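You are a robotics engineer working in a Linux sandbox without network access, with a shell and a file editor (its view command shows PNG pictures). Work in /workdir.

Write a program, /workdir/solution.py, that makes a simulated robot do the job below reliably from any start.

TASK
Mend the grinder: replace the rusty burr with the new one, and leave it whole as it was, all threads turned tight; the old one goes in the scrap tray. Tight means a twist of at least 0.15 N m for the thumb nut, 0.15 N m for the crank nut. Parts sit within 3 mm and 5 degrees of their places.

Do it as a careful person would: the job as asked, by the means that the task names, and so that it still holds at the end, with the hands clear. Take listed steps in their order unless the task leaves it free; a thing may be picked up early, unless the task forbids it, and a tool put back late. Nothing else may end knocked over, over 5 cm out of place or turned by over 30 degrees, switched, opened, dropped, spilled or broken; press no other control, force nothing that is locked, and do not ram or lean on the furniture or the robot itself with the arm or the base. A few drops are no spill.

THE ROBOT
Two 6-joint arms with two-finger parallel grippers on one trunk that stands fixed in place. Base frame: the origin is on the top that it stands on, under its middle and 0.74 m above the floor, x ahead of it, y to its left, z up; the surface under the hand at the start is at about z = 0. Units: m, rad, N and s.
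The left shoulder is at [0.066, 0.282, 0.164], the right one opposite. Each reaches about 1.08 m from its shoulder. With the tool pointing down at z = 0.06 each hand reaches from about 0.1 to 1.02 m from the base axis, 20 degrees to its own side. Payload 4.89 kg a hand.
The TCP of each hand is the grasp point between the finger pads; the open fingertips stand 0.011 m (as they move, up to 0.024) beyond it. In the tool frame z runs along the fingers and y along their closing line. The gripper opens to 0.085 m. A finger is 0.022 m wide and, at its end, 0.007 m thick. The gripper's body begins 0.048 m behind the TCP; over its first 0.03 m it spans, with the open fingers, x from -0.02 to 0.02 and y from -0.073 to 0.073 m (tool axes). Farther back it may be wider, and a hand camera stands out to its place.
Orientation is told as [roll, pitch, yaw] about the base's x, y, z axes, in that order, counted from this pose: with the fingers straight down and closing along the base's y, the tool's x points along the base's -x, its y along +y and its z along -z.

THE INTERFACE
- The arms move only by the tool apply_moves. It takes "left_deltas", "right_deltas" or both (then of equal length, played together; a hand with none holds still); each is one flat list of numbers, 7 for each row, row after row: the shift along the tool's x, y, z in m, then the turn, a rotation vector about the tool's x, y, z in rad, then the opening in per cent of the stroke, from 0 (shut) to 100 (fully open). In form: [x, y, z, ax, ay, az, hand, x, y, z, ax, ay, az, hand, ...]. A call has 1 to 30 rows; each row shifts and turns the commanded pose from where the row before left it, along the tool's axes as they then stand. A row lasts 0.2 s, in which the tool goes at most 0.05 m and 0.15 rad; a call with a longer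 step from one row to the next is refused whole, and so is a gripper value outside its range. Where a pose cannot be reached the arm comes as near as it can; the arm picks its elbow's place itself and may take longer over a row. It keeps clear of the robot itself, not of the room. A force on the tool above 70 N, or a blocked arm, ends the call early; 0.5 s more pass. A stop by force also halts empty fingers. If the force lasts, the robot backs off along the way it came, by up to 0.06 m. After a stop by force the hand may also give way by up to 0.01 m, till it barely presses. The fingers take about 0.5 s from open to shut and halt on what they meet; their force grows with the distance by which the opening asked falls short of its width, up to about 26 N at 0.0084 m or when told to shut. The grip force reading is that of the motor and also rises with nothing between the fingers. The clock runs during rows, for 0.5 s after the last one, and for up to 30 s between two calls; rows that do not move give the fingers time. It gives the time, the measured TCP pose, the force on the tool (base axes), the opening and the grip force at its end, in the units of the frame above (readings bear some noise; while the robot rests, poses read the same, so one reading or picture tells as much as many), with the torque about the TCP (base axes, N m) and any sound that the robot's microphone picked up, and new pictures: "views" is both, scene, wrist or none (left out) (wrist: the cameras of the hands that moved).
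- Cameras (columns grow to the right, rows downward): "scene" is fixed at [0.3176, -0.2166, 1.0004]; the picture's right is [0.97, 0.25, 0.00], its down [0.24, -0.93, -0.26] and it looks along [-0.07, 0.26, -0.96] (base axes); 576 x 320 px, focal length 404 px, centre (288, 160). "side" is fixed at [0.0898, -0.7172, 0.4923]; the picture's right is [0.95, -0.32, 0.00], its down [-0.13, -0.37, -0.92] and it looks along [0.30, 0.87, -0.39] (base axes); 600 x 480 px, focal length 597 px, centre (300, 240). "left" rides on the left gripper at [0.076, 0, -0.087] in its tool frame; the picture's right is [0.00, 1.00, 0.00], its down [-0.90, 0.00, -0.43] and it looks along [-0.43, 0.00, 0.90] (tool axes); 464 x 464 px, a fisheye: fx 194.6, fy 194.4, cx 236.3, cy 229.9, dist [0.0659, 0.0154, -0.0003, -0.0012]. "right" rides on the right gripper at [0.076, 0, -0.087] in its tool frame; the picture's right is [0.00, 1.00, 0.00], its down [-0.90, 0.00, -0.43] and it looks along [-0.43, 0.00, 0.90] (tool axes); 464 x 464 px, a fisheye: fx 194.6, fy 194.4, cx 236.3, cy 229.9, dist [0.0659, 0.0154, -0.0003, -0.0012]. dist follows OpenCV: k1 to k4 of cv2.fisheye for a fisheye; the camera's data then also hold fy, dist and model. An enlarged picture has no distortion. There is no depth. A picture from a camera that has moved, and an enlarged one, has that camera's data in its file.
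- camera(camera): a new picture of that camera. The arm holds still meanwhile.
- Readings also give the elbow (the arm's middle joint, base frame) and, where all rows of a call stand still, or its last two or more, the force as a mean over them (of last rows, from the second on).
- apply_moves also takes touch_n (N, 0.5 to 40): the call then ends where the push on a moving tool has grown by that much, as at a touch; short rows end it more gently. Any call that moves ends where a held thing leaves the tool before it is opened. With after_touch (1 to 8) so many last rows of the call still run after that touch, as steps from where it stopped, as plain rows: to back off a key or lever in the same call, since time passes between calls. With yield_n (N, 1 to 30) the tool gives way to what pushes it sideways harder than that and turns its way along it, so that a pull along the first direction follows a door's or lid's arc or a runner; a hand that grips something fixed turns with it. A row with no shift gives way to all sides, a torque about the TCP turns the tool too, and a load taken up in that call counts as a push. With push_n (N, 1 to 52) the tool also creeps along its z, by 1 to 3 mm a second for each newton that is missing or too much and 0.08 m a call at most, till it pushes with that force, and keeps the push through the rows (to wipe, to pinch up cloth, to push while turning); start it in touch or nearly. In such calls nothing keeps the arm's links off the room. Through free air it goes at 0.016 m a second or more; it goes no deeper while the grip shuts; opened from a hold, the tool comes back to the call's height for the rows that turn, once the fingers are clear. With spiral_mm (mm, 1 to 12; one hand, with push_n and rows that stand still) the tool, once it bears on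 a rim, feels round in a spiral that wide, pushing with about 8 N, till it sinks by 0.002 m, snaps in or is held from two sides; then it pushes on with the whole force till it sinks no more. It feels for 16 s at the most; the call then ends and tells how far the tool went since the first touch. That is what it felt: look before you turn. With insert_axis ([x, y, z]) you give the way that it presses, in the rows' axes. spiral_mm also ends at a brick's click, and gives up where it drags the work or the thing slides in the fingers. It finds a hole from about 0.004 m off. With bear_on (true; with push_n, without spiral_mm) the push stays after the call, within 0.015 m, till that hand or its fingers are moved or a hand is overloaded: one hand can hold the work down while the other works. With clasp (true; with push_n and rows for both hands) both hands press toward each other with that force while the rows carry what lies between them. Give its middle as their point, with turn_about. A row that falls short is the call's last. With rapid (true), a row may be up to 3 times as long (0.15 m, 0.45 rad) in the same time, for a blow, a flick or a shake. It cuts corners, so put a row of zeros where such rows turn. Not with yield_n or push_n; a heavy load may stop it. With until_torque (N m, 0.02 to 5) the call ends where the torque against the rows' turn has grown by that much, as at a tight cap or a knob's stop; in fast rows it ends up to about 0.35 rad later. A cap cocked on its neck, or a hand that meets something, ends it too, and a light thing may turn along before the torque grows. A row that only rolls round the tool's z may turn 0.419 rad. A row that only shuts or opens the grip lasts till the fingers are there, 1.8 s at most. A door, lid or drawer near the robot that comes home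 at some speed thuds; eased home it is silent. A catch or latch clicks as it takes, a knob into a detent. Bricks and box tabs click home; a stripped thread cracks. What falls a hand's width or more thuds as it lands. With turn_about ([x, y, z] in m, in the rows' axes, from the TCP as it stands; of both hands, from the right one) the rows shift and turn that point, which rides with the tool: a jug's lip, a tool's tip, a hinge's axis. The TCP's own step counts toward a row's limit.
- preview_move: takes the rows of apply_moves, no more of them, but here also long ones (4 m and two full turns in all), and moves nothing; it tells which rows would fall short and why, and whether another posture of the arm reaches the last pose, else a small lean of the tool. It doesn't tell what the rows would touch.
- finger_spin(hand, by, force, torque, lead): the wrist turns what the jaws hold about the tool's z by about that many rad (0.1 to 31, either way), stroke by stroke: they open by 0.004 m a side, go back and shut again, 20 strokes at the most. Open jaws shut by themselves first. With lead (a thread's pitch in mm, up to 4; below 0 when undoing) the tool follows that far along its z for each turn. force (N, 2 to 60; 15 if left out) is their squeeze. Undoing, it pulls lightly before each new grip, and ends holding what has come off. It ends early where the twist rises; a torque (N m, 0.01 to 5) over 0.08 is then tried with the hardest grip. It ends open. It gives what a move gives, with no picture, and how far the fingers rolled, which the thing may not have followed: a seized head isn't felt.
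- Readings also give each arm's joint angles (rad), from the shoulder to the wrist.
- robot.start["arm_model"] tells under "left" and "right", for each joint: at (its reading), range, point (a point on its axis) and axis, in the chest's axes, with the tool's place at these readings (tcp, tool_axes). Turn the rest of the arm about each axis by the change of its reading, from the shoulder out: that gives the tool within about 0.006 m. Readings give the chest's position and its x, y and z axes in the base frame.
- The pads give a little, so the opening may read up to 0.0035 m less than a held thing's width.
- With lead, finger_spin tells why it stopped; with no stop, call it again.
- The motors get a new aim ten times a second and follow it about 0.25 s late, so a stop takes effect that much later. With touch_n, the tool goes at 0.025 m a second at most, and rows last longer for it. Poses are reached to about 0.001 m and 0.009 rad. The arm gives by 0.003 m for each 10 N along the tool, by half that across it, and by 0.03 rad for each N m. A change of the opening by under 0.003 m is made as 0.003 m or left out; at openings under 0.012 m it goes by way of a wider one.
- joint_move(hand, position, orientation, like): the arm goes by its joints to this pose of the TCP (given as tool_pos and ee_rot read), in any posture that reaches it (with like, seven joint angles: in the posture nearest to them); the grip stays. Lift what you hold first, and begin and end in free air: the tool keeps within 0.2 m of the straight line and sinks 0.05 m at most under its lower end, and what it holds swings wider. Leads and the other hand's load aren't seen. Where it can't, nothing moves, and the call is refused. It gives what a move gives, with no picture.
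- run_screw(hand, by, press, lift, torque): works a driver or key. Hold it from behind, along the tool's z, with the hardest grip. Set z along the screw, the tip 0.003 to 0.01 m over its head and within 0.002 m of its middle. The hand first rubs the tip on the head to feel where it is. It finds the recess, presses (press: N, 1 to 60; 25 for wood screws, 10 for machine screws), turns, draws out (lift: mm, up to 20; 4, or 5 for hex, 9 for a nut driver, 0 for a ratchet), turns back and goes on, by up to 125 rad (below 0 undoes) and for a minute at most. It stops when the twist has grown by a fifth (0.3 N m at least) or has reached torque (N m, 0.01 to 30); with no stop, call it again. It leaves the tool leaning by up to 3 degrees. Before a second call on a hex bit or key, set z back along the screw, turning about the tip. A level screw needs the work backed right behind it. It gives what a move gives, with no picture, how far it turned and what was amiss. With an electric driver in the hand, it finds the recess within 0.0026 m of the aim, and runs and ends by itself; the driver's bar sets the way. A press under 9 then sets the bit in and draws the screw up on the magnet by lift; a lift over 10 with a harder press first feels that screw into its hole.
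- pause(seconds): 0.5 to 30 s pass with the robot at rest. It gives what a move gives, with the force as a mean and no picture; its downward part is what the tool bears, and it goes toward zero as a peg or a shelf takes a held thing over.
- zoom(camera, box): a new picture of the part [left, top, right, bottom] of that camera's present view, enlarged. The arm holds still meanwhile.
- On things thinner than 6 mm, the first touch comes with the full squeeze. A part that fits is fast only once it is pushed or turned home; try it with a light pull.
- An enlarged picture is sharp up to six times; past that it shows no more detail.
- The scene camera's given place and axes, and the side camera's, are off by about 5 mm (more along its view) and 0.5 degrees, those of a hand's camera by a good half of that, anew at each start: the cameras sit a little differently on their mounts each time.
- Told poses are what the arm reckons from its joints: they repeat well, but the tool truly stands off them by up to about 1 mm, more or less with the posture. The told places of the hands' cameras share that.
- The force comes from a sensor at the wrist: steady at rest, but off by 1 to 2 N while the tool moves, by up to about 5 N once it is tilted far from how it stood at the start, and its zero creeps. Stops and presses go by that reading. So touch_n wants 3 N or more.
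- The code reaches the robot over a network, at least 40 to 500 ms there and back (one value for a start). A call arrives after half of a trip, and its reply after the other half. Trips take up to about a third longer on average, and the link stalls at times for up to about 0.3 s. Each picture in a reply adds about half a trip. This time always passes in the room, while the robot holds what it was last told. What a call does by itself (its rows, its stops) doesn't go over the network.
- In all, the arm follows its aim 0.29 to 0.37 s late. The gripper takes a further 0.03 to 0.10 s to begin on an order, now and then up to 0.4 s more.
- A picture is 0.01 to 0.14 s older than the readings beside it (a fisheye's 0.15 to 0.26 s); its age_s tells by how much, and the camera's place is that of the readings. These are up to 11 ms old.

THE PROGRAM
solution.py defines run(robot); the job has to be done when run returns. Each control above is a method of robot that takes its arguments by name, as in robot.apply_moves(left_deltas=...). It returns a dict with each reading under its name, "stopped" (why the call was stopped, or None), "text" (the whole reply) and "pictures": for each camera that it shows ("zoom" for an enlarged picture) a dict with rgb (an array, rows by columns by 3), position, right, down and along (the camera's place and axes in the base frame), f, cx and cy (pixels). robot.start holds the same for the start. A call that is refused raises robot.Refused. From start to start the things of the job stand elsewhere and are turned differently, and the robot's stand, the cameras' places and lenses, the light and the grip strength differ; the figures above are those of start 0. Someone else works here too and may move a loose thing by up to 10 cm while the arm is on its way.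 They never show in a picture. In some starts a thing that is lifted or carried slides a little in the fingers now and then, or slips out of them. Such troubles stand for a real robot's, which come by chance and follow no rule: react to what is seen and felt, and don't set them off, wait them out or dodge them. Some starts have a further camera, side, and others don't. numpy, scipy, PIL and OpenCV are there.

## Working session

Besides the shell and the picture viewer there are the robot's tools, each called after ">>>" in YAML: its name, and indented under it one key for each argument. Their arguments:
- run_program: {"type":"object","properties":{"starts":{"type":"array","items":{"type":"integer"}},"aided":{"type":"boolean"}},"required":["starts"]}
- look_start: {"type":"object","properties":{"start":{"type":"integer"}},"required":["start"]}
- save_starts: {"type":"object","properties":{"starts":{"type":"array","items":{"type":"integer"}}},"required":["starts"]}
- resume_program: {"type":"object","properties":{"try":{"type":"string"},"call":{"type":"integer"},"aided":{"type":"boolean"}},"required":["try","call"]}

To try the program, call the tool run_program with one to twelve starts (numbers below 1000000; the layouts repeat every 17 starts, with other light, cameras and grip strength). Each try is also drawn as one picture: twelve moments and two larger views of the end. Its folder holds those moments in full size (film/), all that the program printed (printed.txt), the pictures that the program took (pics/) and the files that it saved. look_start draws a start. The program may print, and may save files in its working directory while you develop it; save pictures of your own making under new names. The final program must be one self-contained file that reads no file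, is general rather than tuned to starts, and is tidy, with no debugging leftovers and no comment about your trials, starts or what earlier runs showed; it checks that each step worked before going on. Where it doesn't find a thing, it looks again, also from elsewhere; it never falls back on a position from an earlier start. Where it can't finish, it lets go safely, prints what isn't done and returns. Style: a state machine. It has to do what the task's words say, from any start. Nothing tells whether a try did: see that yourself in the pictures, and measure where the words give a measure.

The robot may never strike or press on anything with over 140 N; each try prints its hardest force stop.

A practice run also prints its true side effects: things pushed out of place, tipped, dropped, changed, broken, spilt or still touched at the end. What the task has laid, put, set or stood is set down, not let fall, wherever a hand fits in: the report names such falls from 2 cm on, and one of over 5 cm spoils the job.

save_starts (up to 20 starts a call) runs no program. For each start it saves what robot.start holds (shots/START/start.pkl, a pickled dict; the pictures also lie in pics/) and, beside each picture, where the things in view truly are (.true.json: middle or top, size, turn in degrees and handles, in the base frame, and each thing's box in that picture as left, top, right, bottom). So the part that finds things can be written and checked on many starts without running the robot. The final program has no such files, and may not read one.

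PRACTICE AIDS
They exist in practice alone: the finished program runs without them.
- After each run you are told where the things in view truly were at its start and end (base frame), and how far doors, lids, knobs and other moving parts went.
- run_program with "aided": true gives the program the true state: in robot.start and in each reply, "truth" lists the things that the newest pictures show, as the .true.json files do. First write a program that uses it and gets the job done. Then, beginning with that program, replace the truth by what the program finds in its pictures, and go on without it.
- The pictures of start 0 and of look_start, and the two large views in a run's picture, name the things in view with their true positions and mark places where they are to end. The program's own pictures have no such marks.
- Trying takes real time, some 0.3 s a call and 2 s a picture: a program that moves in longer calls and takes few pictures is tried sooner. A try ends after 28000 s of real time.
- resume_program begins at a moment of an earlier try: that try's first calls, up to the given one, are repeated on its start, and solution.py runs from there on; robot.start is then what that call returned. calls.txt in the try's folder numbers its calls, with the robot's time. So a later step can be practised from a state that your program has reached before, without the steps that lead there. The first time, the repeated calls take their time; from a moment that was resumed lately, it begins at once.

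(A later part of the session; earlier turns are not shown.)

>>> run_program:
  starts: [8,10,12,2,7,15,3,6,17,18,21,22]
  aided: true

```text
start 8: the program ran to its end; ended at 2770 s after 1895 calls; force stops 0; side effects: none; picture: runs/023_start8/film.png
truly, at the start (base frame, m): grinder box middle [0.211, 0.058, 0.053], turned -22.0 degrees; grounds box middle [0.202, 0.035, 0.035], turned -22.0 degrees; grinder spindle middle [0.211, 0.058, 0.137], turned -67.0 degrees; burr middle [0.199, 0.29, 0.022], turned 173.0 degrees; grinder hopper middle [0.211, 0.058, 0.133], turned 23.0 degrees; grinder crank middle [0.228, 0.019, 0.207], turned -67.0 degrees; thumb nut middle [0.136, 0.027, 0.101], turned -22.0 degrees; thumb nut middle [0.287, 0.09, 0.101], turned -22.0 degrees; crank nut middle [0.212, 0.058, 0.205], turned -67.0 degrees; rusty burr middle [0.211, 0.058, 0.107], turned -67.0 degrees; grinder scrap top [0.264, -0.161, 0.004], turned -122.0 degrees; grinder leaflet middle [0.555, 0.003, 0.133], turned -101.0 degrees; scrap tray middle [0.264, -0.161, 0.013], turned -122.0 degrees
truly, at the end (base frame, m): grinder box middle [0.211, 0.061, 0.053], turned -22.0 degrees; grounds box middle [0.201, 0.038, 0.035], turned -23.0 degrees; grinder spindle middle [0.212, 0.061, 0.137], turned -72.0 degrees; burr middle [0.211, 0.061, 0.107], turned 107.0 degrees; grinder hopper middle [0.212, 0.061, 0.133], turned 23.0 degrees; grinder crank middle [0.228, 0.021, 0.207], turned -68.0 degrees; thumb nut middle [0.135, 0.03, 0.101], turned 124.0 degrees; thumb nut middle [0.287, 0.093, 0.101], turned 158.0 degrees; crank nut middle [0.212, 0.06, 0.205], turned 31.0 degrees; rusty burr middle [0.263, -0.161, 0.019], turned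 -90.0 degrees; grinder scrap top [0.264, -0.161, 0.004], turned -122.0 degrees; spares board middle [0.244, 0.366, 0.013], turned -75.0 degrees
truly, parts that move: brown mailer right inner wall turns from 90 (shut) to 0 (open) degrees: 0 at the start, 0 to 0 on the way, 0 at the end; brown mailer left outer wall turns from 90 (shut) to 0 (open) degrees: 0 at the start, 0 to 0 on the way, 0 at the end; brown mailer left inner wall turns from 90 (shut) to 0 (open) degrees: 0 at the start, 0 to 0 on the way, 0 at the end
The grinder is mended.
END calls 1895 troubles 0

start 10: the program ran to its end; ended at 1877 s after 1170 calls; force stops 0; side effects: none; picture: runs/023_start10/film.png
truly, at the start (base frame, m): grinder box middle [0.329, 0.037, 0.053], turned -91.0 degrees; grounds box middle [0.304, 0.038, 0.035], turned -91.0 degrees; grinder spindle middle [0.329, 0.037, 0.137], turned -136.0 degrees; burr middle [0.368, 0.309, 0.025], turned -80.0 degrees; grinder hopper middle [0.329, 0.037, 0.133], turned -46.0 degrees; grinder crank middle [0.298, 0.008, 0.207], turned -136.0 degrees; thumb nut middle [0.273, 0.097, 0.101], turned -91.0 degrees; thumb nut middle [0.386, -0.022, 0.101], turned -91.0 degrees; crank nut middle [0.329, 0.037, 0.205], turned -136.0 degrees; rusty burr middle [0.329, 0.037, 0.107], turned -136.0 degrees; grinder scrap top [0.392, -0.194, 0.004], turned -92.0 degrees; grinder leaflet middle [0.621, 0.107, 0.133], turned -95.0 degrees
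truly, at the end (base frame, m): grinder box middle [0.327, 0.037, 0.053], turned -91.0 degrees; grounds box middle [0.302, 0.038, 0.035], turned -92.0 degrees; grinder spindle middle [0.327, 0.037, 0.137], turned -141.0 degrees; burr middle [0.326, 0.038, 0.107], turned -141.0 degrees; grinder hopper middle [0.327, 0.036, 0.133], turned -47.0 degrees; grinder crank middle [0.296, 0.007, 0.207], turned -136.0 degrees; thumb nut middle [0.27, 0.097, 0.101], turned 83.0 degrees; thumb nut middle [0.383, -0.022, 0.101], turned 141.0 degrees; crank nut middle [0.326, 0.036, 0.205], turned 110.0 degrees; rusty burr middle [0.393, -0.194, 0.019], turned 0.0 degrees; grinder scrap top [0.392, -0.194, 0.004], turned -92.0 degrees; spares board middle [0.399, 0.324, 0.013], turned -115.0 degrees; scrap tray middle [0.392, -0.194, 0.013], turned -92.0 degrees
truly, parts that move: brown mailer left outer wall turns from 90 (shut) to 0 (open) degrees: 0 at the start, 0 to 0 on the way, 0 at the end
The grinder is mended.
END calls 1170 troubles 0

start 12: the program ran to its end; ended at 2484 s after 1582 calls; force stops 0; side effects: none; picture: runs/023_start12/film.png
truly, at the start (base frame, m): grinder box middle [0.211, 0.129, 0.053], turned -73.0 degrees; grounds box middle [0.187, 0.122, 0.035], turned -73.0 degrees; grinder spindle middle [0.21, 0.129, 0.137], turned -118.0 degrees; burr middle [0.381, 0.359, 0.025], turned -91.0 degrees; grinder hopper middle [0.211, 0.129, 0.133], turned -28.0 degrees; grinder crank middle [0.19, 0.091, 0.207], turned -118.0 degrees; thumb nut middle [0.138, 0.168, 0.101], turned -73.0 degrees; thumb nut middle [0.283, 0.091, 0.101], turned -73.0 degrees; crank nut middle [0.21, 0.129, 0.205], turned -118.0 degrees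; rusty burr middle [0.211, 0.129, 0.107], turned -118.0 degrees; grinder scrap top [0.333, -0.091, 0.004], turned -104.0 degrees; grinder leaflet middle [0.624, 0.127, 0.133], turned -96.0 degrees; spares board middle [0.351, 0.359, 0.013], turned -80.0 degrees
truly, at the end (base frame, m): grinder box middle [0.209, 0.128, 0.053], turned -73.0 degrees; grounds box middle [0.185, 0.121, 0.035], turned -74.0 degrees; grinder spindle middle [0.209, 0.128, 0.137], turned -124.0 degrees; burr middle [0.21, 0.129, 0.107], turned -125.0 degrees; grinder hopper middle [0.21, 0.128, 0.133], turned -29.0 degrees; grinder crank middle [0.188, 0.091, 0.207], turned -120.0 degrees; thumb nut middle [0.137, 0.167, 0.101], turned 55.0 degrees; thumb nut middle [0.281, 0.089, 0.101], turned -178.0 degrees; crank nut middle [0.209, 0.128, 0.204], turned -175.0 degrees; rusty burr middle [0.333, -0.09, 0.019], turned 23.0 degrees; grinder scrap top [0.333, -0.091, 0.004], turned -104.0 degrees; spares board middle [0.351, 0.359, 0.013], turned -80.0 degrees
FIT_THUMB_NUT: the first thumb nut is not in the left fingers
STAND_UP: the first thumb nut is not seen where it should be
STAND_UP: the right arm finds no free way
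FIT_THUMB_NUT: apply_moves was refused: row 2 steps farther than a row can; nothing moved
RECOVER: the left arm fell short
The grinder is mended.
END calls 1581 troubles 5

start 2: the program ran to its end; ended at 2020 s after 1212 calls; force stops 0; side effects: none; picture: runs/023_start2/film.png
truly, at the start (base frame, m): grinder box middle [0.39, 0.055, 0.053], turned -143.0 degrees; grounds box middle [0.375, 0.075, 0.035], turned -143.0 degrees; grinder spindle middle [0.389, 0.055, 0.137], turned 172.0 degrees; burr middle [0.287, 0.335, 0.022], turned 2.0 degrees; grinder hopper middle [0.39, 0.055, 0.133], turned -98.0 degrees; grinder crank middle [0.347, 0.061, 0.207], turned 172.0 degrees; thumb nut middle [0.401, 0.137, 0.101], turned -143.0 degrees; thumb nut middle [0.379, -0.026, 0.101], turned -143.0 degrees; crank nut middle [0.389, 0.056, 0.205], turned 172.0 degrees; rusty burr middle [0.39, 0.055, 0.107], turned 172.0 degrees; grinder scrap top [0.372, -0.158, 0.004], turned -89.0 degrees; grinder leaflet middle [0.636, 0.08, 0.133], turned -87.0 degrees; spares board middle [0.363, 0.333, 0.013], turned -70.0 degrees
truly, at the end (base frame, m): grinder box middle [0.388, 0.054, 0.053], turned -143.0 degrees; grounds box middle [0.373, 0.074, 0.035], turned -142.0 degrees; grinder spindle middle [0.388, 0.054, 0.137], turned -52.0 degrees; burr middle [0.398, 0.229, 0.016], turned 95.0 degrees; grinder hopper middle [0.201, 0.1, 0.045], turned -98.0 degrees; grinder crank middle [0.473, 0.2, 0.02], turned -85.0 degrees; thumb nut middle [0.21, 0.183, 0.013], turned -55.0 degrees; thumb nut middle [0.275, -0.05, 0.007], turned -19.0 degrees; crank nut middle [0.326, 0.199, 0.007], turned 47.0 degrees; rusty burr middle [0.372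, -0.158, 0.019], turned -23.0 degrees; grinder scrap top [0.372, -0.158, 0.004], turned -89.0 degrees; spares board middle [0.363, 0.333, 0.013], turned -70.0 degrees
truly, parts that move: brown mailer right outer wall turns from 90 (shut) to 0 (open) degrees: 0 at the start, 0 to 0 on the way, 0 at the end; brown mailer right inner wall turns from 90 (shut) to 0 (open) degrees: 0 at the start, 0 to 0 on the way, 0 at the end; brown mailer right wall top turns from 90 (shut) to 0 (open) degrees: 0 at the start, 0 to 0 on the way, 0 at the end
UNDO_THUMB_NUT: the first thumb nut is not in the left fingers
LIFT_OFF: the hopper does not come free
PUT_ON: the new burr is not seen where it should be
PUT_ON: the new burr is not in the left fingers
Not done: the new burr is not fitted; the hopper is not fitted; the first thumb nut is not fitted; the second 
END calls 1212 troubles 4

start 7: the program ran to its end; ended at 1528 s after 857 calls; force stops 0; side effects: none; picture: runs/023_start7/film.png
truly, at the start (base frame, m): grinder box middle [0.302, 0.062, 0.053], turned -73.0 degrees; grounds box middle [0.279, 0.055, 0.035], turned -73.0 degrees; grinder spindle middle [0.302, 0.062, 0.137], turned -118.0 degrees; burr middle [0.36, 0.276, 0.025], turned -43.0 degrees; grinder hopper middle [0.302, 0.062, 0.133], turned -28.0 degrees; grinder crank middle [0.282, 0.024, 0.207], turned -118.0 degrees; thumb nut middle [0.23, 0.1, 0.101], turned -73.0 degrees; thumb nut middle [0.375, 0.024, 0.101], turned -73.0 degrees; crank nut middle [0.302, 0.062, 0.205], turned -118.0 degrees; rusty burr middle [0.302, 0.062, 0.107], turned -118.0 degrees; grinder scrap top [0.394, -0.224, 0.004], turned -70.0 degrees; grinder leaflet middle [0.664, -0.014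, 0.133], turned -77.0 degrees; scrap tray middle [0.394, -0.224, 0.013], turned -70.0 degrees
truly, at the end (base frame, m): grinder box middle [0.3, 0.062, 0.053], turned -73.0 degrees; grounds box middle [0.277, 0.055, 0.035], turned -73.0 degrees; grinder spindle middle [0.3, 0.062, 0.137], turned -52.0 degrees; burr middle [0.3, 0.062, 0.107], turned 38.0 degrees; grinder hopper middle [0.3, 0.062, 0.133], turned -28.0 degrees; grinder crank middle [0.374, -0.074, 0.02], turned 38.0 degrees; thumb nut middle [0.228, 0.1, 0.101], turned -89.0 degrees; thumb nut middle [0.373, 0.024, 0.107], turned 168.0 degrees; crank nut middle [0.45, 0.1, 0.007], turned 106.0 degrees; rusty burr middle [0.393, -0.224, 0.019], turned 23.0 degrees; grinder scrap top [0.394, -0.224, 0.004], turned -70.0 degrees; spares board middle [0.324, 0.284, 0.013], turned -116.0 degrees
truly, parts that move: brown mailer left outer wall turns from 90 (shut) to 0 (open) degrees: 0 at the start, 0 to 0 on the way, 0 at the end; brown mailer right outer wall turns from 90 (shut) to 0 (open) degrees: 0 at the start, 0 to 0 on the way, 0 at the end; brown mailer left inner wall turns from 90 (shut) to 0 (open) degrees: 0 at the start, 0 to 0 on the way, 0 at the end; brown mailer right wall top turns from 90 (shut) to 0 (open) degrees: 0 at the start, 0 to 0 on the way, 0 at the end; brown mailer right inner wall turns from 90 (shut) to 0 (open) degrees: 0 at the start, 0 to 0 on the way, 0 at the end
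FIT_THUMB_NUT: apply_moves was refused: row 2 steps farther than a row can; nothing moved
RECOVER: the right arm fell short
RECOVER: the right arm finds no free way
RECOVER: the right arm finds no free way
RECOVER: the right arm finds no free way
RECOVER: the right arm finds no free way
GIVE_UP: the right arm finds no free way
Not done: the second thumb nut is not fitted; the crank is not fitted; the crank nut is not fitted
END calls 856 troubles 6

start 15: the program ran to its end; ended at 2038 s after 1214 calls; force stops 0; side effects: none; picture: runs/023_start15/film.png
truly, at the start (base frame, m): grinder box middle [0.349, 0.108, 0.053], turned -73.0 degrees; grounds box middle [0.326, 0.1, 0.035], turned -73.0 degrees; grinder spindle middle [0.349, 0.108, 0.137], turned -118.0 degrees; burr middle [0.31, 0.359, 0.025], turned 137.0 degrees; grinder hopper middle [0.349, 0.108, 0.133], turned -28.0 degrees; grinder crank middle [0.329, 0.07, 0.207], turned -118.0 degrees; thumb nut middle [0.277, 0.146, 0.101], turned -73.0 degrees; thumb nut middle [0.422, 0.07, 0.101], turned -73.0 degrees; crank nut middle [0.349, 0.107, 0.205], turned -118.0 degrees; rusty burr middle [0.349, 0.108, 0.107], turned -118.0 degrees; grinder scrap top [0.371, -0.191, 0.004], turned -58.0 degrees; grinder leaflet middle [0.662, 0.032, 0.133], turned -71.0 degrees; scrap tray middle [0.371, -0.191, 0.013], turned -58.0 degrees
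truly, at the end (base frame, m): grinder box middle [0.347, 0.106, 0.053], turned -73.0 degrees; grounds box middle [0.323, 0.1, 0.035], turned -73.0 degrees; grinder spindle middle [0.347, 0.106, 0.137], turned -124.0 degrees; burr middle [0.348, 0.106, 0.107], turned -34.0 degrees; grinder hopper middle [0.347, 0.107, 0.133], turned -28.0 degrees; grinder crank middle [0.327, 0.069, 0.207], turned -119.0 degrees; thumb nut middle [0.274, 0.145, 0.101], turned -92.0 degrees; thumb nut middle [0.42, 0.068, 0.101], turned 177.0 degrees; crank nut middle [0.347, 0.106, 0.204], turned 104.0 degrees; rusty burr middle [0.371, -0.191, 0.019], turned 0.0 degrees; grinder scrap top [0.371, -0.191, 0.004], turned -58.0 degrees; spares board middle [0.341, 0.403, 0.013], turned -96.0 degrees; scrap tray middle [0.371, -0.191, 0.013], turned -58.0 degrees
truly, parts that move: brown mailer right inner wall turns from 90 (shut) to 0 (open) degrees: 0 at the start, 0 to 0 on the way, 0 at the end; brown mailer left inner wall turns from 90 (shut) to 0 (open) degrees: 0 at the start, 0 to 0 on the way, 0 at the end
The grinder is mended.
END calls 1214 troubles 0

start 3: the program ran to its end; ended at 2133 s after 1215 calls; force stops 0; side effects: none; picture: runs/023_start3/film.png
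truly, at the start (base frame, m): grinder box middle [0.254, -0.021, 0.053], turned -62.0 degrees; grounds box middle [0.232, -0.033, 0.035], turned -62.0 degrees; grinder spindle middle [0.254, -0.021, 0.137], turned -107.0 degrees; burr middle [0.351, 0.301, 0.025], turned -140.0 degrees; grinder hopper middle [0.254, -0.021, 0.133], turned -17.0 degrees; grinder crank middle [0.242, -0.062, 0.207], turned -107.0 degrees; thumb nut middle [0.175, 0.002, 0.101], turned -62.0 degrees; thumb nut middle [0.333, -0.044, 0.101], turned -62.0 degrees; crank nut middle [0.254, -0.022, 0.205], turned -107.0 degrees; rusty burr middle [0.254, -0.021, 0.107], turned -107.0 degrees; grinder scrap top [0.374, -0.305, 0.004], turned -104.0 degrees
truly, at the end (base frame, m): grinder box middle [0.254, -0.022, 0.053], turned -62.0 degrees; grounds box middle [0.231, -0.033, 0.035], turned -63.0 degrees; grinder spindle middle [0.254, -0.022, 0.137], turned -112.0 degrees; burr middle [0.254, -0.022, 0.107], turned 158.0 degrees; grinder hopper middle [0.253, -0.021, 0.133], turned -17.0 degrees; grinder crank middle [0.241, -0.062, 0.207], turned -107.0 degrees; thumb nut middle [0.175, 0.002, 0.101], turned 14.0 degrees; thumb nut middle [0.332, -0.047, 0.101], turned 169.0 degrees; crank nut middle [0.253, -0.022, 0.204], turned 125.0 degrees; rusty burr middle [0.375, -0.305, 0.019], turned 22.0 degrees; grinder scrap top [0.374, -0.305, 0.004], turned -104.0 degrees; scrap tray middle [0.374, -0.305, 0.013], turned -104.0 degrees; spares board middle [0.329, 0.228, 0.013], turned -68.0 degrees
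The grinder is mended.
END calls 1215 troubles 0

start 6: the program ran to its end; ended at 2074 s after 1231 calls; force stops 0; side effects: none; picture: runs/023_start6/film.png
truly, at the start (base frame, m): grinder box middle [0.354, 0.062, 0.053], turned -119.0 degrees; grounds box middle [0.333, 0.074, 0.035], turned -119.0 degrees; grinder spindle middle [0.354, 0.062, 0.137], turned -164.0 degrees; burr middle [0.401, 0.374, 0.025], turned 39.0 degrees; grinder hopper middle [0.354, 0.062, 0.133], turned -74.0 degrees; grinder crank middle [0.313, 0.05, 0.207], turned -164.0 degrees; thumb nut middle [0.332, 0.141, 0.101], turned -119.0 degrees; thumb nut middle [0.377, -0.016, 0.101], turned -119.0 degrees; crank nut middle [0.354, 0.062, 0.205], turned -164.0 degrees; rusty burr middle [0.354, 0.062, 0.107], turned -164.0 degrees; grinder scrap top [0.331, -0.153, 0.004], turned -89.0 degrees; grinder leaflet middle [0.616, 0.09, 0.133], turned -86.0 degrees
truly, at the end (base frame, m): grinder box middle [0.352, 0.062, 0.053], turned -118.0 degrees; grounds box middle [0.33, 0.074, 0.035], turned -119.0 degrees; grinder spindle middle [0.352, 0.061, 0.137], turned -50.0 degrees; burr middle [0.352, 0.062, 0.107], turned -50.0 degrees; grinder hopper middle [0.352, 0.061, 0.133], turned -73.0 degrees; grinder crank middle [0.38, 0.027, 0.204], turned -50.0 degrees; thumb nut middle [0.328, 0.14, 0.101], turned -73.0 degrees; thumb nut middle [0.375, -0.017, 0.101], turned -51.0 degrees; crank nut middle [0.471, 0.128, 0.007], turned -11.0 degrees; rusty burr middle [0.331, -0.154, 0.019], turned -23.0 degrees; grinder scrap top [0.331, -0.153, 0.004], turned -89.0 degrees; spares board middle [0.382, 0.401, 0.013], turned -101.0 degrees
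FIT_CRANK_NUT: the crank nut is not seen where it should be
FIT_CRANK_NUT: the left arm finds no free way
FIT_CRANK_NUT: the left arm finds no free way
FIT_CRANK_NUT: the left arm finds no free way
FIT_CRANK_NUT: the left arm finds no free way
FIT_CRANK_NUT: the left arm finds no free way
Not done: the crank nut is not fitted
END calls 1231 troubles 6

start 17: the program ran to its end; ended at 2308 s after 1190 calls; force stops 0; side effects: none; picture: runs/023_start17/film.png
truly, at the start (base frame, m): grinder box middle [0.234, 0.092, 0.053], turned -80.0 degrees; grinder spindle middle [0.234, 0.091, 0.137], turned -125.0 degrees; burr middle [0.399, 0.339, 0.02], turned -50.0 degrees; grinder hopper middle [0.234, 0.092, 0.133], turned -35.0 degrees; grinder crank middle [0.209, 0.056, 0.207], turned -125.0 degrees; thumb nut middle [0.167, 0.139, 0.101], turned -80.0 degrees; thumb nut middle [0.301, 0.045, 0.101], turned -80.0 degrees; crank nut middle [0.233, 0.091, 0.205], turned -125.0 degrees; rusty burr middle [0.234, 0.091, 0.107], turned -125.0 degrees; grinder scrap top [0.352, -0.165, 0.004], turned -99.0 degrees; grinder leaflet middle [0.642, 0.128, 0.133], turned -86.0 degrees; scrap tray middle [0.352, -0.165, 0.013], turned -99.0 degrees
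truly, at the end (base frame, m): grinder box middle [0.232, 0.092, 0.053], turned -81.0 degrees; grounds box middle [0.208, 0.088, 0.035], turned -81.0 degrees; grinder spindle middle [0.232, 0.091, 0.137], turned -131.0 degrees; burr middle [0.232, 0.091, 0.107], turned -132.0 degrees; grinder hopper middle [0.232, 0.091, 0.133], turned -36.0 degrees; grinder crank middle [0.206, 0.057, 0.207], turned -127.0 degrees; thumb nut middle [0.166, 0.14, 0.101], turned -16.0 degrees; thumb nut middle [0.299, 0.044, 0.101], turned -28.0 degrees; crank nut middle [0.232, 0.09, 0.205], turned 172.0 degrees; rusty burr middle [0.352, -0.165, 0.019], turned 45.0 degrees; grinder scrap top [0.352, -0.165, 0.004], turned -99.0 degrees; spares board middle [0.322, 0.34, 0.013], turned -105.0 degrees
The grinder is mended.
END calls 1190 troubles 0

start 18: the program ran to its end; ended at 2680 s after 1559 calls; force stops 0; side effects: none; picture: runs/023_start18/film.png
truly, at the start (base frame, m): grinder box middle [0.257, 0.024, 0.053], turned -132.0 degrees; grounds box middle [0.238, 0.041, 0.035], turned -132.0 degrees; grinder spindle middle [0.256, 0.024, 0.137], turned -177.0 degrees; burr middle [0.282, 0.326, 0.025], turned 9.0 degrees; grinder hopper middle [0.257, 0.024, 0.133], turned -87.0 degrees; grinder crank middle [0.214, 0.022, 0.207], turned -177.0 degrees; thumb nut middle [0.252, 0.106, 0.101], turned -132.0 degrees; thumb nut middle [0.261, -0.058, 0.101], turned -132.0 degrees; crank nut middle [0.256, 0.024, 0.205], turned -177.0 degrees; rusty burr middle [0.256, 0.024, 0.107], turned -177.0 degrees; grinder scrap top [0.268, -0.205, 0.004], turned -122.0 degrees; grinder leaflet middle [0.563, 0.094, 0.133], turned -103.0 degrees
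truly, at the end (base frame, m): grinder box middle [0.255, 0.024, 0.053], turned -131.0 degrees; grounds box middle [0.235, 0.04, 0.035], turned -131.0 degrees; grinder spindle middle [0.255, 0.024, 0.137], turned -52.0 degrees; burr middle [0.255, 0.024, 0.107], turned 38.0 degrees; grinder hopper middle [0.255, 0.024, 0.133], turned -86.0 degrees; grinder crank middle [0.283, -0.011, 0.203], turned -52.0 degrees; thumb nut middle [0.25, 0.106, 0.101], turned -8.0 degrees; thumb nut middle [0.26, -0.058, 0.101], turned -58.0 degrees; crank nut middle [0.349, 0.15, 0.013], turned -22.0 degrees; rusty burr middle [0.267, -0.205, 0.019], turned 0.0 degrees; grinder scrap top [0.268, -0.205, 0.004], turned -122.0 degrees
PUT_ON: the new burr is not in the left fingers
FIT_CRANK_NUT: the crank nut is not in the left fingers
FIT_CRANK_NUT: there is no way to grip the crank nut
Not done: the crank nut is not fitted
END calls 1559 troubles 3

start 21: the program ran to its end; ended at 1934 s after 1184 calls; force stops 0; side effects: none; picture: runs/023_start21/film.png
truly, at the start (base frame, m): grinder box middle [0.176, 0.062, 0.053], turned -93.0 degrees; grounds box middle [0.152, 0.063, 0.035], turned -93.0 degrees; grinder spindle middle [0.176, 0.062, 0.137], turned -138.0 degrees; burr middle [0.238, 0.278, 0.021], turned -86.0 degrees; grinder hopper middle [0.176, 0.062, 0.133], turned -48.0 degrees; grinder crank middle [0.145, 0.033, 0.207], turned -138.0 degrees; thumb nut middle [0.122, 0.123, 0.101], turned -93.0 degrees; thumb nut middle [0.231, 0.001, 0.101], turned -93.0 degrees; crank nut middle [0.176, 0.061, 0.205], turned -138.0 degrees; rusty burr middle [0.176, 0.062, 0.107], turned -138.0 degrees; grinder scrap top [0.305, -0.27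, 0.004], turned -113.0 degrees; grinder leaflet middle [0.556, 0.034, 0.133], turned -101.0 degrees
truly, at the end (base frame, m): grinder box middle [0.174, 0.061, 0.053], turned -93.0 degrees; grounds box middle [0.149, 0.063, 0.035], turned -94.0 degrees; grinder spindle middle [0.174, 0.062, 0.137], turned -144.0 degrees; burr middle [0.174, 0.062, 0.107], turned -144.0 degrees; grinder hopper middle [0.174, 0.062, 0.133], turned -49.0 degrees; grinder crank middle [0.142, 0.034, 0.207], turned -139.0 degrees; thumb nut middle [0.119, 0.123, 0.101], turned -4.0 degrees; thumb nut middle [0.228, 0.0, 0.101], turned 73.0 degrees; crank nut middle [0.174, 0.061, 0.204], turned -24.0 degrees; rusty burr middle [0.306, -0.269, 0.019], turned 23.0 degrees; grinder scrap top [0.305, -0.27, 0.004], turned -113.0 degrees; scrap tray middle [0.305, -0.27, 0.013], turned -113.0 degrees; spares board middle [0.309, 0.258, 0.013], turned -112.0 degrees
The grinder is mended.
END calls 1184 troubles 0

start 22: the program ran to its end; ended at 2310 s after 1214 calls; force stops 0; side effects: none; picture: runs/023_start22/film.png
truly, at the start (base frame, m): grinder box middle [0.384, 0.148, 0.053], turned -51.0 degrees; grounds box middle [0.364, 0.132, 0.035], turned -51.0 degrees; grinder spindle middle [0.384, 0.148, 0.137], turned -96.0 degrees; burr middle [0.371, 0.411, 0.025], turned -9.0 degrees; grinder hopper middle [0.384, 0.148, 0.133], turned -6.0 degrees; grinder crank middle [0.379, 0.105, 0.207], turned -96.0 degrees; thumb nut middle [0.302, 0.157, 0.101], turned -51.0 degrees; thumb nut middle [0.465, 0.139, 0.101], turned -51.0 degrees; crank nut middle [0.384, 0.147, 0.205], turned -96.0 degrees; rusty burr middle [0.384, 0.148, 0.107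], turned -96.0 degrees; grinder scrap top [0.322, -0.121, 0.004], turned -82.0 degrees
truly, at the end (base frame, m): grinder box middle [0.382, 0.148, 0.053], turned -52.0 degrees; grounds box middle [0.362, 0.132, 0.035], turned -52.0 degrees; burr middle [0.382, 0.148, 0.107], turned -103.0 degrees; grinder hopper middle [0.382, 0.148, 0.133], turned -7.0 degrees; grinder crank middle [0.376, 0.106, 0.207], turned -98.0 degrees; thumb nut middle [0.301, 0.158, 0.101], turned 41.0 degrees; thumb nut middle [0.463, 0.137, 0.101], turned -137.0 degrees; crank nut middle [0.382, 0.147, 0.205], turned 78.0 degrees; rusty burr middle [0.323, -0.12, 0.019], turned 23.0 degrees; grinder scrap top [0.322, -0.121, 0.004], turned -82.0 degrees; spares board middle [0.317, 0.355, 0.013], turned -89.0 degrees
truly, parts that move: brown mailer left outer wall turns from 90 (shut) to 0 (open) degrees: 0 at the start, 0 to 0 on the way, 0 at the end; brown mailer right outer wall turns from 90 (shut) to 0 (open) degrees: 0 at the start, 0 to 0 on the way, 0 at the end; brown mailer right inner wall turns from 90 (shut) to 0 (open) degrees: 0 at the start, 0 to 0 on the way, 0 at the end
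PUT_ON: the right arm fell short
The grinder is mended.
END calls 1214 troubles 1
```

```bash
cd /workdir; grep -n -A200 "===== .* FIT_THUMB_NUT" runs/023_start7/log.txt | cut -c1-210 | tail -48
```

```text
85:[613 1134s] ===== 11 FIT_THUMB_NUT first thumb nut
86-[616 1139s] box m=0.58 [300.7  61.4   0.1] yaw 152.4 tilt 0.1 d=[-0.2 -0.7  0.1] | T [0.302, 0.062, 0.053] -73.0 0
87-[619 1145s] screw of the first thumb nut m=0.56 [228.7 100.  106.1] yaw -0.0 tilt 0.0  
88-[623 1153s] first thumb nut m=0.75 [250.  200.    6.8] yaw -119.2 tilt 0.0 d=[-0.2 -0.  -0.2] | T [0.25, 0.2, 0.007] -71.0 0
89-[643 1178s] held first thumb nut m=0.79 [228.4 100.  135.4] yaw -117.4 tilt 0.5 d=[0.2 0.  0.5] | T [0.229, 0.1, 0.135] -69.0 0
90-[652 1190s]    STOP/SOUND stopped in row 7 (left hand): the force on the tool changed by as much []
91-[652 1190s]   lower -> 0.2 mm
92-[772 1385s]   stroke -0.70 done -0.70  turns 5.81 T 0.00 Fz -0.4 {'until_torque': 0.34}
93-[776 1391s]   stroke -0.40 done -0.40  turns 5.88 T 0.03 Fz -0.3 {'until_torque': 0.18}
94-[780 1398s]   stroke -0.70 done -0.70  turns 5.99 T 0.14 Fz -0.4 {'until_torque': 0.34}
95-[784 1404s]   stroke -0.40 done -0.12 RESIST turns 6.00 T -0.14 Fz -0.6 {'until_torque': 0.18}
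96-[788 1410s]   stroke -0.70 done -0.41 RESIST turns 6.07 T -0.16 Fz -0.3 {'until_torque': 0.34}
97-[792 1416s]   stroke -0.40 done 0.00 RESIST turns 6.07 T -0.14 Fz -0.5 {'until_torque': 0.18}
98-[796 1422s]   stroke -0.70 done -0.42 RESIST turns 6.14 T -0.17 Fz 0.0 {'until_torque': 0.34}
99-[800 1427s]   stroke -0.40 done 0.00 RESIST turns 6.14 T -0.12 Fz 0.0 {'until_torque': 0.18}
100-[804 1431s] first thumb nut m=0.88 [227.1  99.8 101.2] yaw 0.1 tilt 0.2 d=[-1.3 -0.8  0.2] | T [0.228, 0.1, 0.101] -89.0 0
101:[804 1431s] ===== 12 FIT_THUMB_NUT second thumb nut
102-[807 1436s] box m=0.77 [299.5  62.4   0.1] yaw 152.6 tilt 0.1 d=[-1.2  1.   0.1] | T [0.3, 0.062, 0.053] -73.0 0
103-[811 1446s] screw of the second thumb nut m=0.89 [373.3  22.9 106. ] yaw -0.0 tilt 0.0  
104-[815 1453s] second thumb nut m=0.79 [475.7   0.5   7. ] yaw -0.0 tilt 0.0 d=[-0.2  0.3 -0. ] | T [0.476, 0.002, 0.007] 47.0 0
105-[830 1475s] held second thumb nut m=0.81 [372.9  22.9 130.2] yaw 122.5 tilt 0.7 d=[-0.2  0.2 -4.4] | T [0.372, 0.024, 0.13] 168.0 0
106-[839 1487s]    STOP/SOUND stopped in row 7 (right hand): the force on the tool changed by as muc []
107-[839 1487s]   lower -> 0.6 mm
108-[839 1487s] PRINT FIT_THUMB_NUT: apply_moves was refused: row 2 steps farther than a row can; nothing moved
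109-[839 1487s] ===== 13 RECOVER second thumb nut
110-[844 1501s] PRINT RECOVER: the right arm fell short
111-[844 1501s] ===== 14 RECOVER second thumb nut
112-[847 1507s] PRINT RECOVER: the right arm finds no free way
113-[847 1507s] ===== 15 RECOVER second thumb nut
114-[850 1513s] PRINT RECOVER: the right arm finds no free way
115-[850 1513s] ===== 16 RECOVER second thumb nut
116-[853 1520s] PRINT RECOVER: the right arm finds no free way
117-[853 1520s] ===== 17 RECOVER second thumb nut
118-[855 1524s] PRINT RECOVER: the right arm finds no free way
119-[855 1524s] ===== 18 GIVE_UP second thumb nut
120-[856 1528s] PRINT GIVE_UP: the right arm finds no free way
121-[856 1528s] PRINT Not done: the second thumb nut is not fitted; the crank is not fitted; the crank nut is not fitted
```

```bash
cd /workdir; grep -n -A200 "===== .* PUT_ON crank" runs/023_start6/log.txt | cut -c1-190 | tail -58 | head -40; echo; grep -n -A200 "===== .* PUT_ON crank" runs/023_start18/log.txt | cut -c1-190 | head -50
```

```text
118-[1034 1692s] held crank m=0.77 [379.1  27.2 251.4] yaw -50.2 tilt 0.5 d=[ 1.2 -1.4 -2.9] | T [0.379, 0.028, 0.252] -50.0 1
119-[1043 1705s]   lower -> -0.3 mm
120-[1047 1709s] crank m=0.80 [380.4  27.5 203.1] yaw -50.0 tilt 6.0 d=[ 0.8 -1.1  0.4] | T [0.38, 0.027, 0.204] -50.0 5
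121-[1047 1709s] ===== 14 FIT_CRANK_NUT crank nut
122-[1050 1713s] box m=0.72 [351.8  61.8   0.3] yaw 106.5 tilt 0.0 d=[0.5 0.1 0.3] | T [0.352, 0.062, 0.053] -118.0 0
123-[1053 1717s] crank m=0.89 [379.1  29.3 207.5] yaw -50.3 tilt 0.0 d=[-0.9  1.4  0. ] | T [0.38, 0.027, 0.204] -50.0 5
124-[1062 1738s] screw of the crank nut m=0.65 [352.2  60.2 209. ] yaw -0.0 tilt 0.0  
125-[1066 1744s] REJECT crank nut m=0.10 [424.6 199.7   7. ] yaw -0.0 tilt 0.0 d=[-0.7  0.3 -0. ] | T [0.471, 0.128, 0.007] -11.0 0
126-[1066 1744s] PRINT FIT_CRANK_NUT: the crank nut is not seen where it should be
127-[1066 1744s] ===== 15 RECOVER crank nut
128-[1073 1760s] box m=0.67 [351.2  61.6   0.2] yaw 106.5 tilt 0.1 d=[-0.6 -0.2  0.2] | T [0.352, 0.062, 0.053] -118.0 0
129-[1073 1760s] ===== 16 SEARCH crank nut
130-[1079 1768s] resolve crank nut m=0.12 [430.7 193.7  40.1] yaw -88.8 tilt 91.0  | T [0.471, 0.128, 0.007] -11.0 0
131-[1082 1774s] suspects [0.4253 0.1994] ['[0.471 0.128 0.007] 0.73', '[0.471 0.127 0.007] 0.57', '[0.358 0.144 0.014] 0.48']
132-[1088 1784s] resolve crank nut m=0.78 [471.3 127.3   7.1] yaw 0.8 tilt 0.8  | T [0.471, 0.128, 0.007] -11.0 0
133-[1088 1784s] ===== 17 FIT_CRANK_NUT crank nut
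134-[1091 1791s] box m=0.74 [350.9  61.2   0.2] yaw 106.6 tilt 0.0 d=[-0.3 -0.4  0.2] | T [0.352, 0.062, 0.053] -118.0 0
135-[1094 1794s] crank m=0.84 [378.8  29.3 207.8] yaw -49.4 tilt 0.1 d=[-0.8  1.5  0.1] | T [0.38, 0.027, 0.204] -50.0 5
136-[1103 1815s] screw of the crank nut m=0.79 [352.4  60.3 209. ] yaw -0.0 tilt 0.0  
137-[1104 1816s] PRINT FIT_CRANK_NUT: the left arm finds no free way
138-[1104 1816s] ===== 18 RECOVER crank nut
139-[1112 1834s] box m=0.68 [351.4  61.6   0.2] yaw 106.4 tilt 0.0 d=[0.5 0.4 0.2] | T [0.352, 0.062, 0.053] -118.0 0
140-[1112 1834s] ===== 19 SEARCH crank nut
141-[1118 1845s] resolve crank nut m=0.80 [471.4 127.4   6.8] yaw 0.8 tilt 0.5  | T [0.471, 0.128, 0.007] -11.0 0
142-[1118 1845s] ===== 20 FIT_CRANK_NUT crank nut
143-[1121 1851s] box m=0.74 [351.2  61.    0.2] yaw 106.5 tilt 0.0 d=[-0.3 -0.7  0.2] | T [0.352, 0.062, 0.053] -118.0 0
144-[1124 1854s] crank m=0.91 [378.9  28.9 207.8] yaw -49.6 tilt 0.1 d=[-0.8  1.4  0.2] | T [0.38, 0.027, 0.204] -50.0 5
145-[1133 1874s] screw of the crank nut m=0.76 [352.2  60.4 209. ] yaw -0.0 tilt 0.0  
146-[1134 1876s] PRINT FIT_CRANK_NUT: the left arm finds no free way
147-[1134 1876s] ===== 21 RECOVER crank nut
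148-[1142 1894s] box m=0.71 [351.4  62.    0.2] yaw 106.5 tilt 0.0 d=[0.2 1.  0.2] | T [0.352, 0.062, 0.053] -118.0 0
149-[1142 1894s] ===== 22 SEARCH crank nut
150-[1148 1904s] resolve crank nut m=0.72 [471.4 127.6   7.5] yaw 1.1 tilt 0.8  | T [0.471, 0.128, 0.007] -11.0 0
151-[1148 1904s] ===== 23 FIT_CRANK_NUT crank nut
152-[1151 1910s] box m=0.75 [351.1  61.3   0.2] yaw 106.5 tilt 0.0 d=[-0.3 -0.7  0.2] | T [0.352, 0.062, 0.053] -118.0 0
153-[1154 1914s] crank m=0.94 [378.8  29.3 207.8] yaw -49.5 tilt 0.2 d=[-0.8  1.4  0.2] | T [0.38, 0.027, 0.204] -50.0 5
154-[1163 1934s] screw of the crank nut m=0.72 [352.3  60.3 209. ] yaw -0.0 tilt 0.0  
155-[1164 1935s] PRINT FIT_CRANK_NUT: the left arm finds no free way
156-[1164 1935s] ===== 24 RECOVER crank nut
157-[1172 1953s] box m=0.69 [351.3  61.7   0.2] yaw 106.5 tilt 0.0 d=[0.3 0.4 0.2] | T [0.352, 0.062, 0.053] -118.0 0

127:[1051 1906s] ===== 16 PUT_ON crank
128-[1055 1918s] box m=0.82 [255.8  23.9   0.3] yaw 93.8 tilt 0.0 d=[ 0.5 -0.6  0.3] | T [0.255, 0.024, 0.053] -131.0 0
129-[1058 1922s] spindle m=0.99 [254.9  24.3 209. ] yaw -52.4 tilt 0.0 d=[-0.5 -0.4  0. ] | T [0.254, 0.024, 0.137] -52.0 0
130-[1062 1932s] crank m=0.83 [348.8 178.5  18.9] yaw -146.5 tilt 3.9 d=[-0.6 -0.3 -1.4] | T [0.348, 0.179, 0.02] -147.0 3
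131-[1079 1959s] held crank m=0.78 [282.4 -10.7 252.6] yaw -52.8 tilt 1.9 d=[ 1.6 -1.5 -1. ] | T [0.282, -0.011, 0.252] -53.0 1
132-[1082 1967s]    STOP/SOUND stopped in row 16 (left hand): the force on the tool changed by as muc []
133-[1082 1967s]   lower -> 0.6 mm
134-[1086 1971s] crank m=0.83 [283.2 -11.4 202. ] yaw -52.5 tilt 7.0 d=[ 1.9 -1.7 -0.9] | T [0.283, -0.011, 0.203] -52.0 7
135-[1086 1971s] ===== 17 FIT_CRANK_NUT crank nut
136-[1089 1976s] box m=0.81 [255.7  23.9   0.3] yaw 93.7 tilt 0.0 d=[-0.  -0.   0.3] | T [0.255, 0.024, 0.053] -131.0 0
137-[1092 1980s] crank m=0.98 [281.   -8.2 207.6] yaw -51.5 tilt 0.1 d=[-2.1  2.1  0.4] | T [0.283, -0.011, 0.203] -52.0 7
138-[1101 2003s] screw of the crank nut m=0.79 [256.1  23.2 209. ] yaw -0.0 tilt 0.0  
139-[1105 2012s] crank nut m=0.71 [375.  124.1   6.6] yaw -0.0 tilt 0.0 d=[ 0.2 -0.3 -0.4] | T [0.374, 0.124, 0.007] -15.0 0
140-[1123 2036s]    STOP/SOUND stopped in row 5 (left hand): the held thing left the tool; the comman []
141-[1123 2036s] PRINT FIT_CRANK_NUT: the crank nut is not in the left fingers
142-[1123 2036s] ===== 18 RECOVER crank nut
143-[1131 2056s] box m=0.83 [255.6  24.2   0.3] yaw 93.7 tilt 0.0 d=[-0.2  0.3  0.3] | T [0.255, 0.024, 0.053] -131.0 0
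144-[1131 2056s] ===== 19 SEARCH crank nut
145-[1134 2060s] suspects [0.3744 0.1249] ['[0.329 0.1   0.006] 0.89', '[0.329 0.101 0.006] 0.84', '[0.453 0.035 0.014] 0.56']
146-[1140 2073s] resolve crank nut m=0.72 [329.6 100.8   1.8] yaw 0.6 tilt 0.3  | T [0.329, 0.101, 0.007] -65.0 180
147-[1140 2073s] ===== 20 FIT_CRANK_NUT crank nut
148-[1143 2079s] box m=0.78 [255.9  24.    0.3] yaw 93.8 tilt 0.0 d=[ 0.4 -0.1  0.3] | T [0.255, 0.024, 0.053] -131.0 0
149-[1146 2083s] crank m=0.98 [281.   -8.2 207.6] yaw -51.9 tilt 0.1 d=[-2.   2.1  0.4] | T [0.283, -0.011, 0.203] -52.0 7
150-[1146 2083s] PRINT FIT_CRANK_NUT: there is no way to grip the crank nut
151-[1146 2083s] ===== 21 RECOVER crank nut
152-[1151 2090s] box m=0.76 [255.9  23.9   0.4] yaw 93.8 tilt 0.0 d=[-0.1 -0.1  0.4] | T [0.255, 0.024, 0.053] -131.0 0
153-[1151 2090s] ===== 22 SEARCH crank nut
154-[1157 2099s] resolve crank nut m=0.69 [329.5 100.8   7. ] yaw 147.8 tilt 179.6  | T [0.329, 0.101, 0.007] -65.0 180
155-[1157 2099s] ===== 23 STAND_UP crank nut
156-[1161 2108s] crank nut m=0.84 [329.3 100.5   5.8] yaw -0.1 tilt 179.3 d=[-0.3 -0.4 -1.2] | T [0.329, 0.101, 0.007] -65.0 180
157-[1182 2140s] held crank nut m=0.76 [349.9 123.   31.5] yaw 156.6 tilt 86.9 d=[ 0.1 -2.5  0.4] | T [0.35, 0.124, 0.032] 161.0 86
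158-[1190 2152s]    STOP/SOUND stopped in row 9 (left hand): the force on the tool changed by as much []
159-[1190 2152s]   lower -> 1.5 mm
160-[1194 2156s] crank nut m=0.76 [349.7 124.8  13.2] yaw 158.2 tilt 91.4 d=[-0.3 -0.2 -0.5] | T [0.35, 0.126, 0.014] 158.0 90
161-[1194 2156s] ===== 24 SEARCH crank nut
162-[1200 2166s] resolve crank nut m=0.81 [350.2 125.7  13.2] yaw -22.2 tilt 89.8  | T [0.35, 0.126, 0.014] 158.0 90
163-[1200 2166s] ===== 25 STAND_UP crank nut
164-[1204 2175s] crank nut m=0.77 [349.9 125.4  13.5] yaw 157.7 tilt 90.0 d=[-0.3 -0.3 -0. ] | T [0.35, 0.126, 0.014] 158.0 90
165-[1224 2201s] held crank nut m=0.77 [349.4 149.5  30.7] yaw 157.9 tilt 90.7 d=[-0.3 -0.2 -0.5] | T [0.349, 0.15, 0.031] 157.0 90
166-[1232 2213s]    STOP/SOUND stopped in row 9 (left hand): the force on the tool changed by as much []
167-[1232 2213s]   lower -> -0.6 mm
168-[1236 2217s] crank nut m=0.72 [348.9 150.3  13.3] yaw 157.6 tilt 90.1 d=[-1.2  0.3 -0.2] | T [0.348, 0.151, 0.014] 157.0 90
169-[1236 2217s] ===== 26 SEARCH crank nut
170-[1242 2226s] resolve crank nut m=0.79 [349.  150.3  13.3] yaw -22.4 tilt 89.7  | T [0.348, 0.151, 0.014] 157.0 90
171-[1242 2226s] ===== 27 STAND_UP crank nut
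172-[1246 2234s] crank nut m=0.75 [348.5 150.6  13.4] yaw 157.5 tilt 90.0 d=[-0.6  0.2 -0.1] | T [0.348, 0.151, 0.014] 157.0 90
173-[1266 2260s] held crank nut m=0.73 [349.3 149.9  31. ] yaw 157.4 tilt 90.0 d=[-0.3  0.1 -0.3] | T [0.349, 0.15, 0.031] 157.0 90
174-[1274 2272s]    STOP/SOUND stopped in row 9 (left hand): the force on the tool changed by as much []
175-[1274 2272s]   lower -> -0.9 mm
176-[1278 2276s] crank nut m=0.77 [345.  152.5  13. ] yaw 157.4 tilt 90.0 d=[-5.   2.5 -0.5] | T [0.344, 0.153, 0.014] 157.0 90
```

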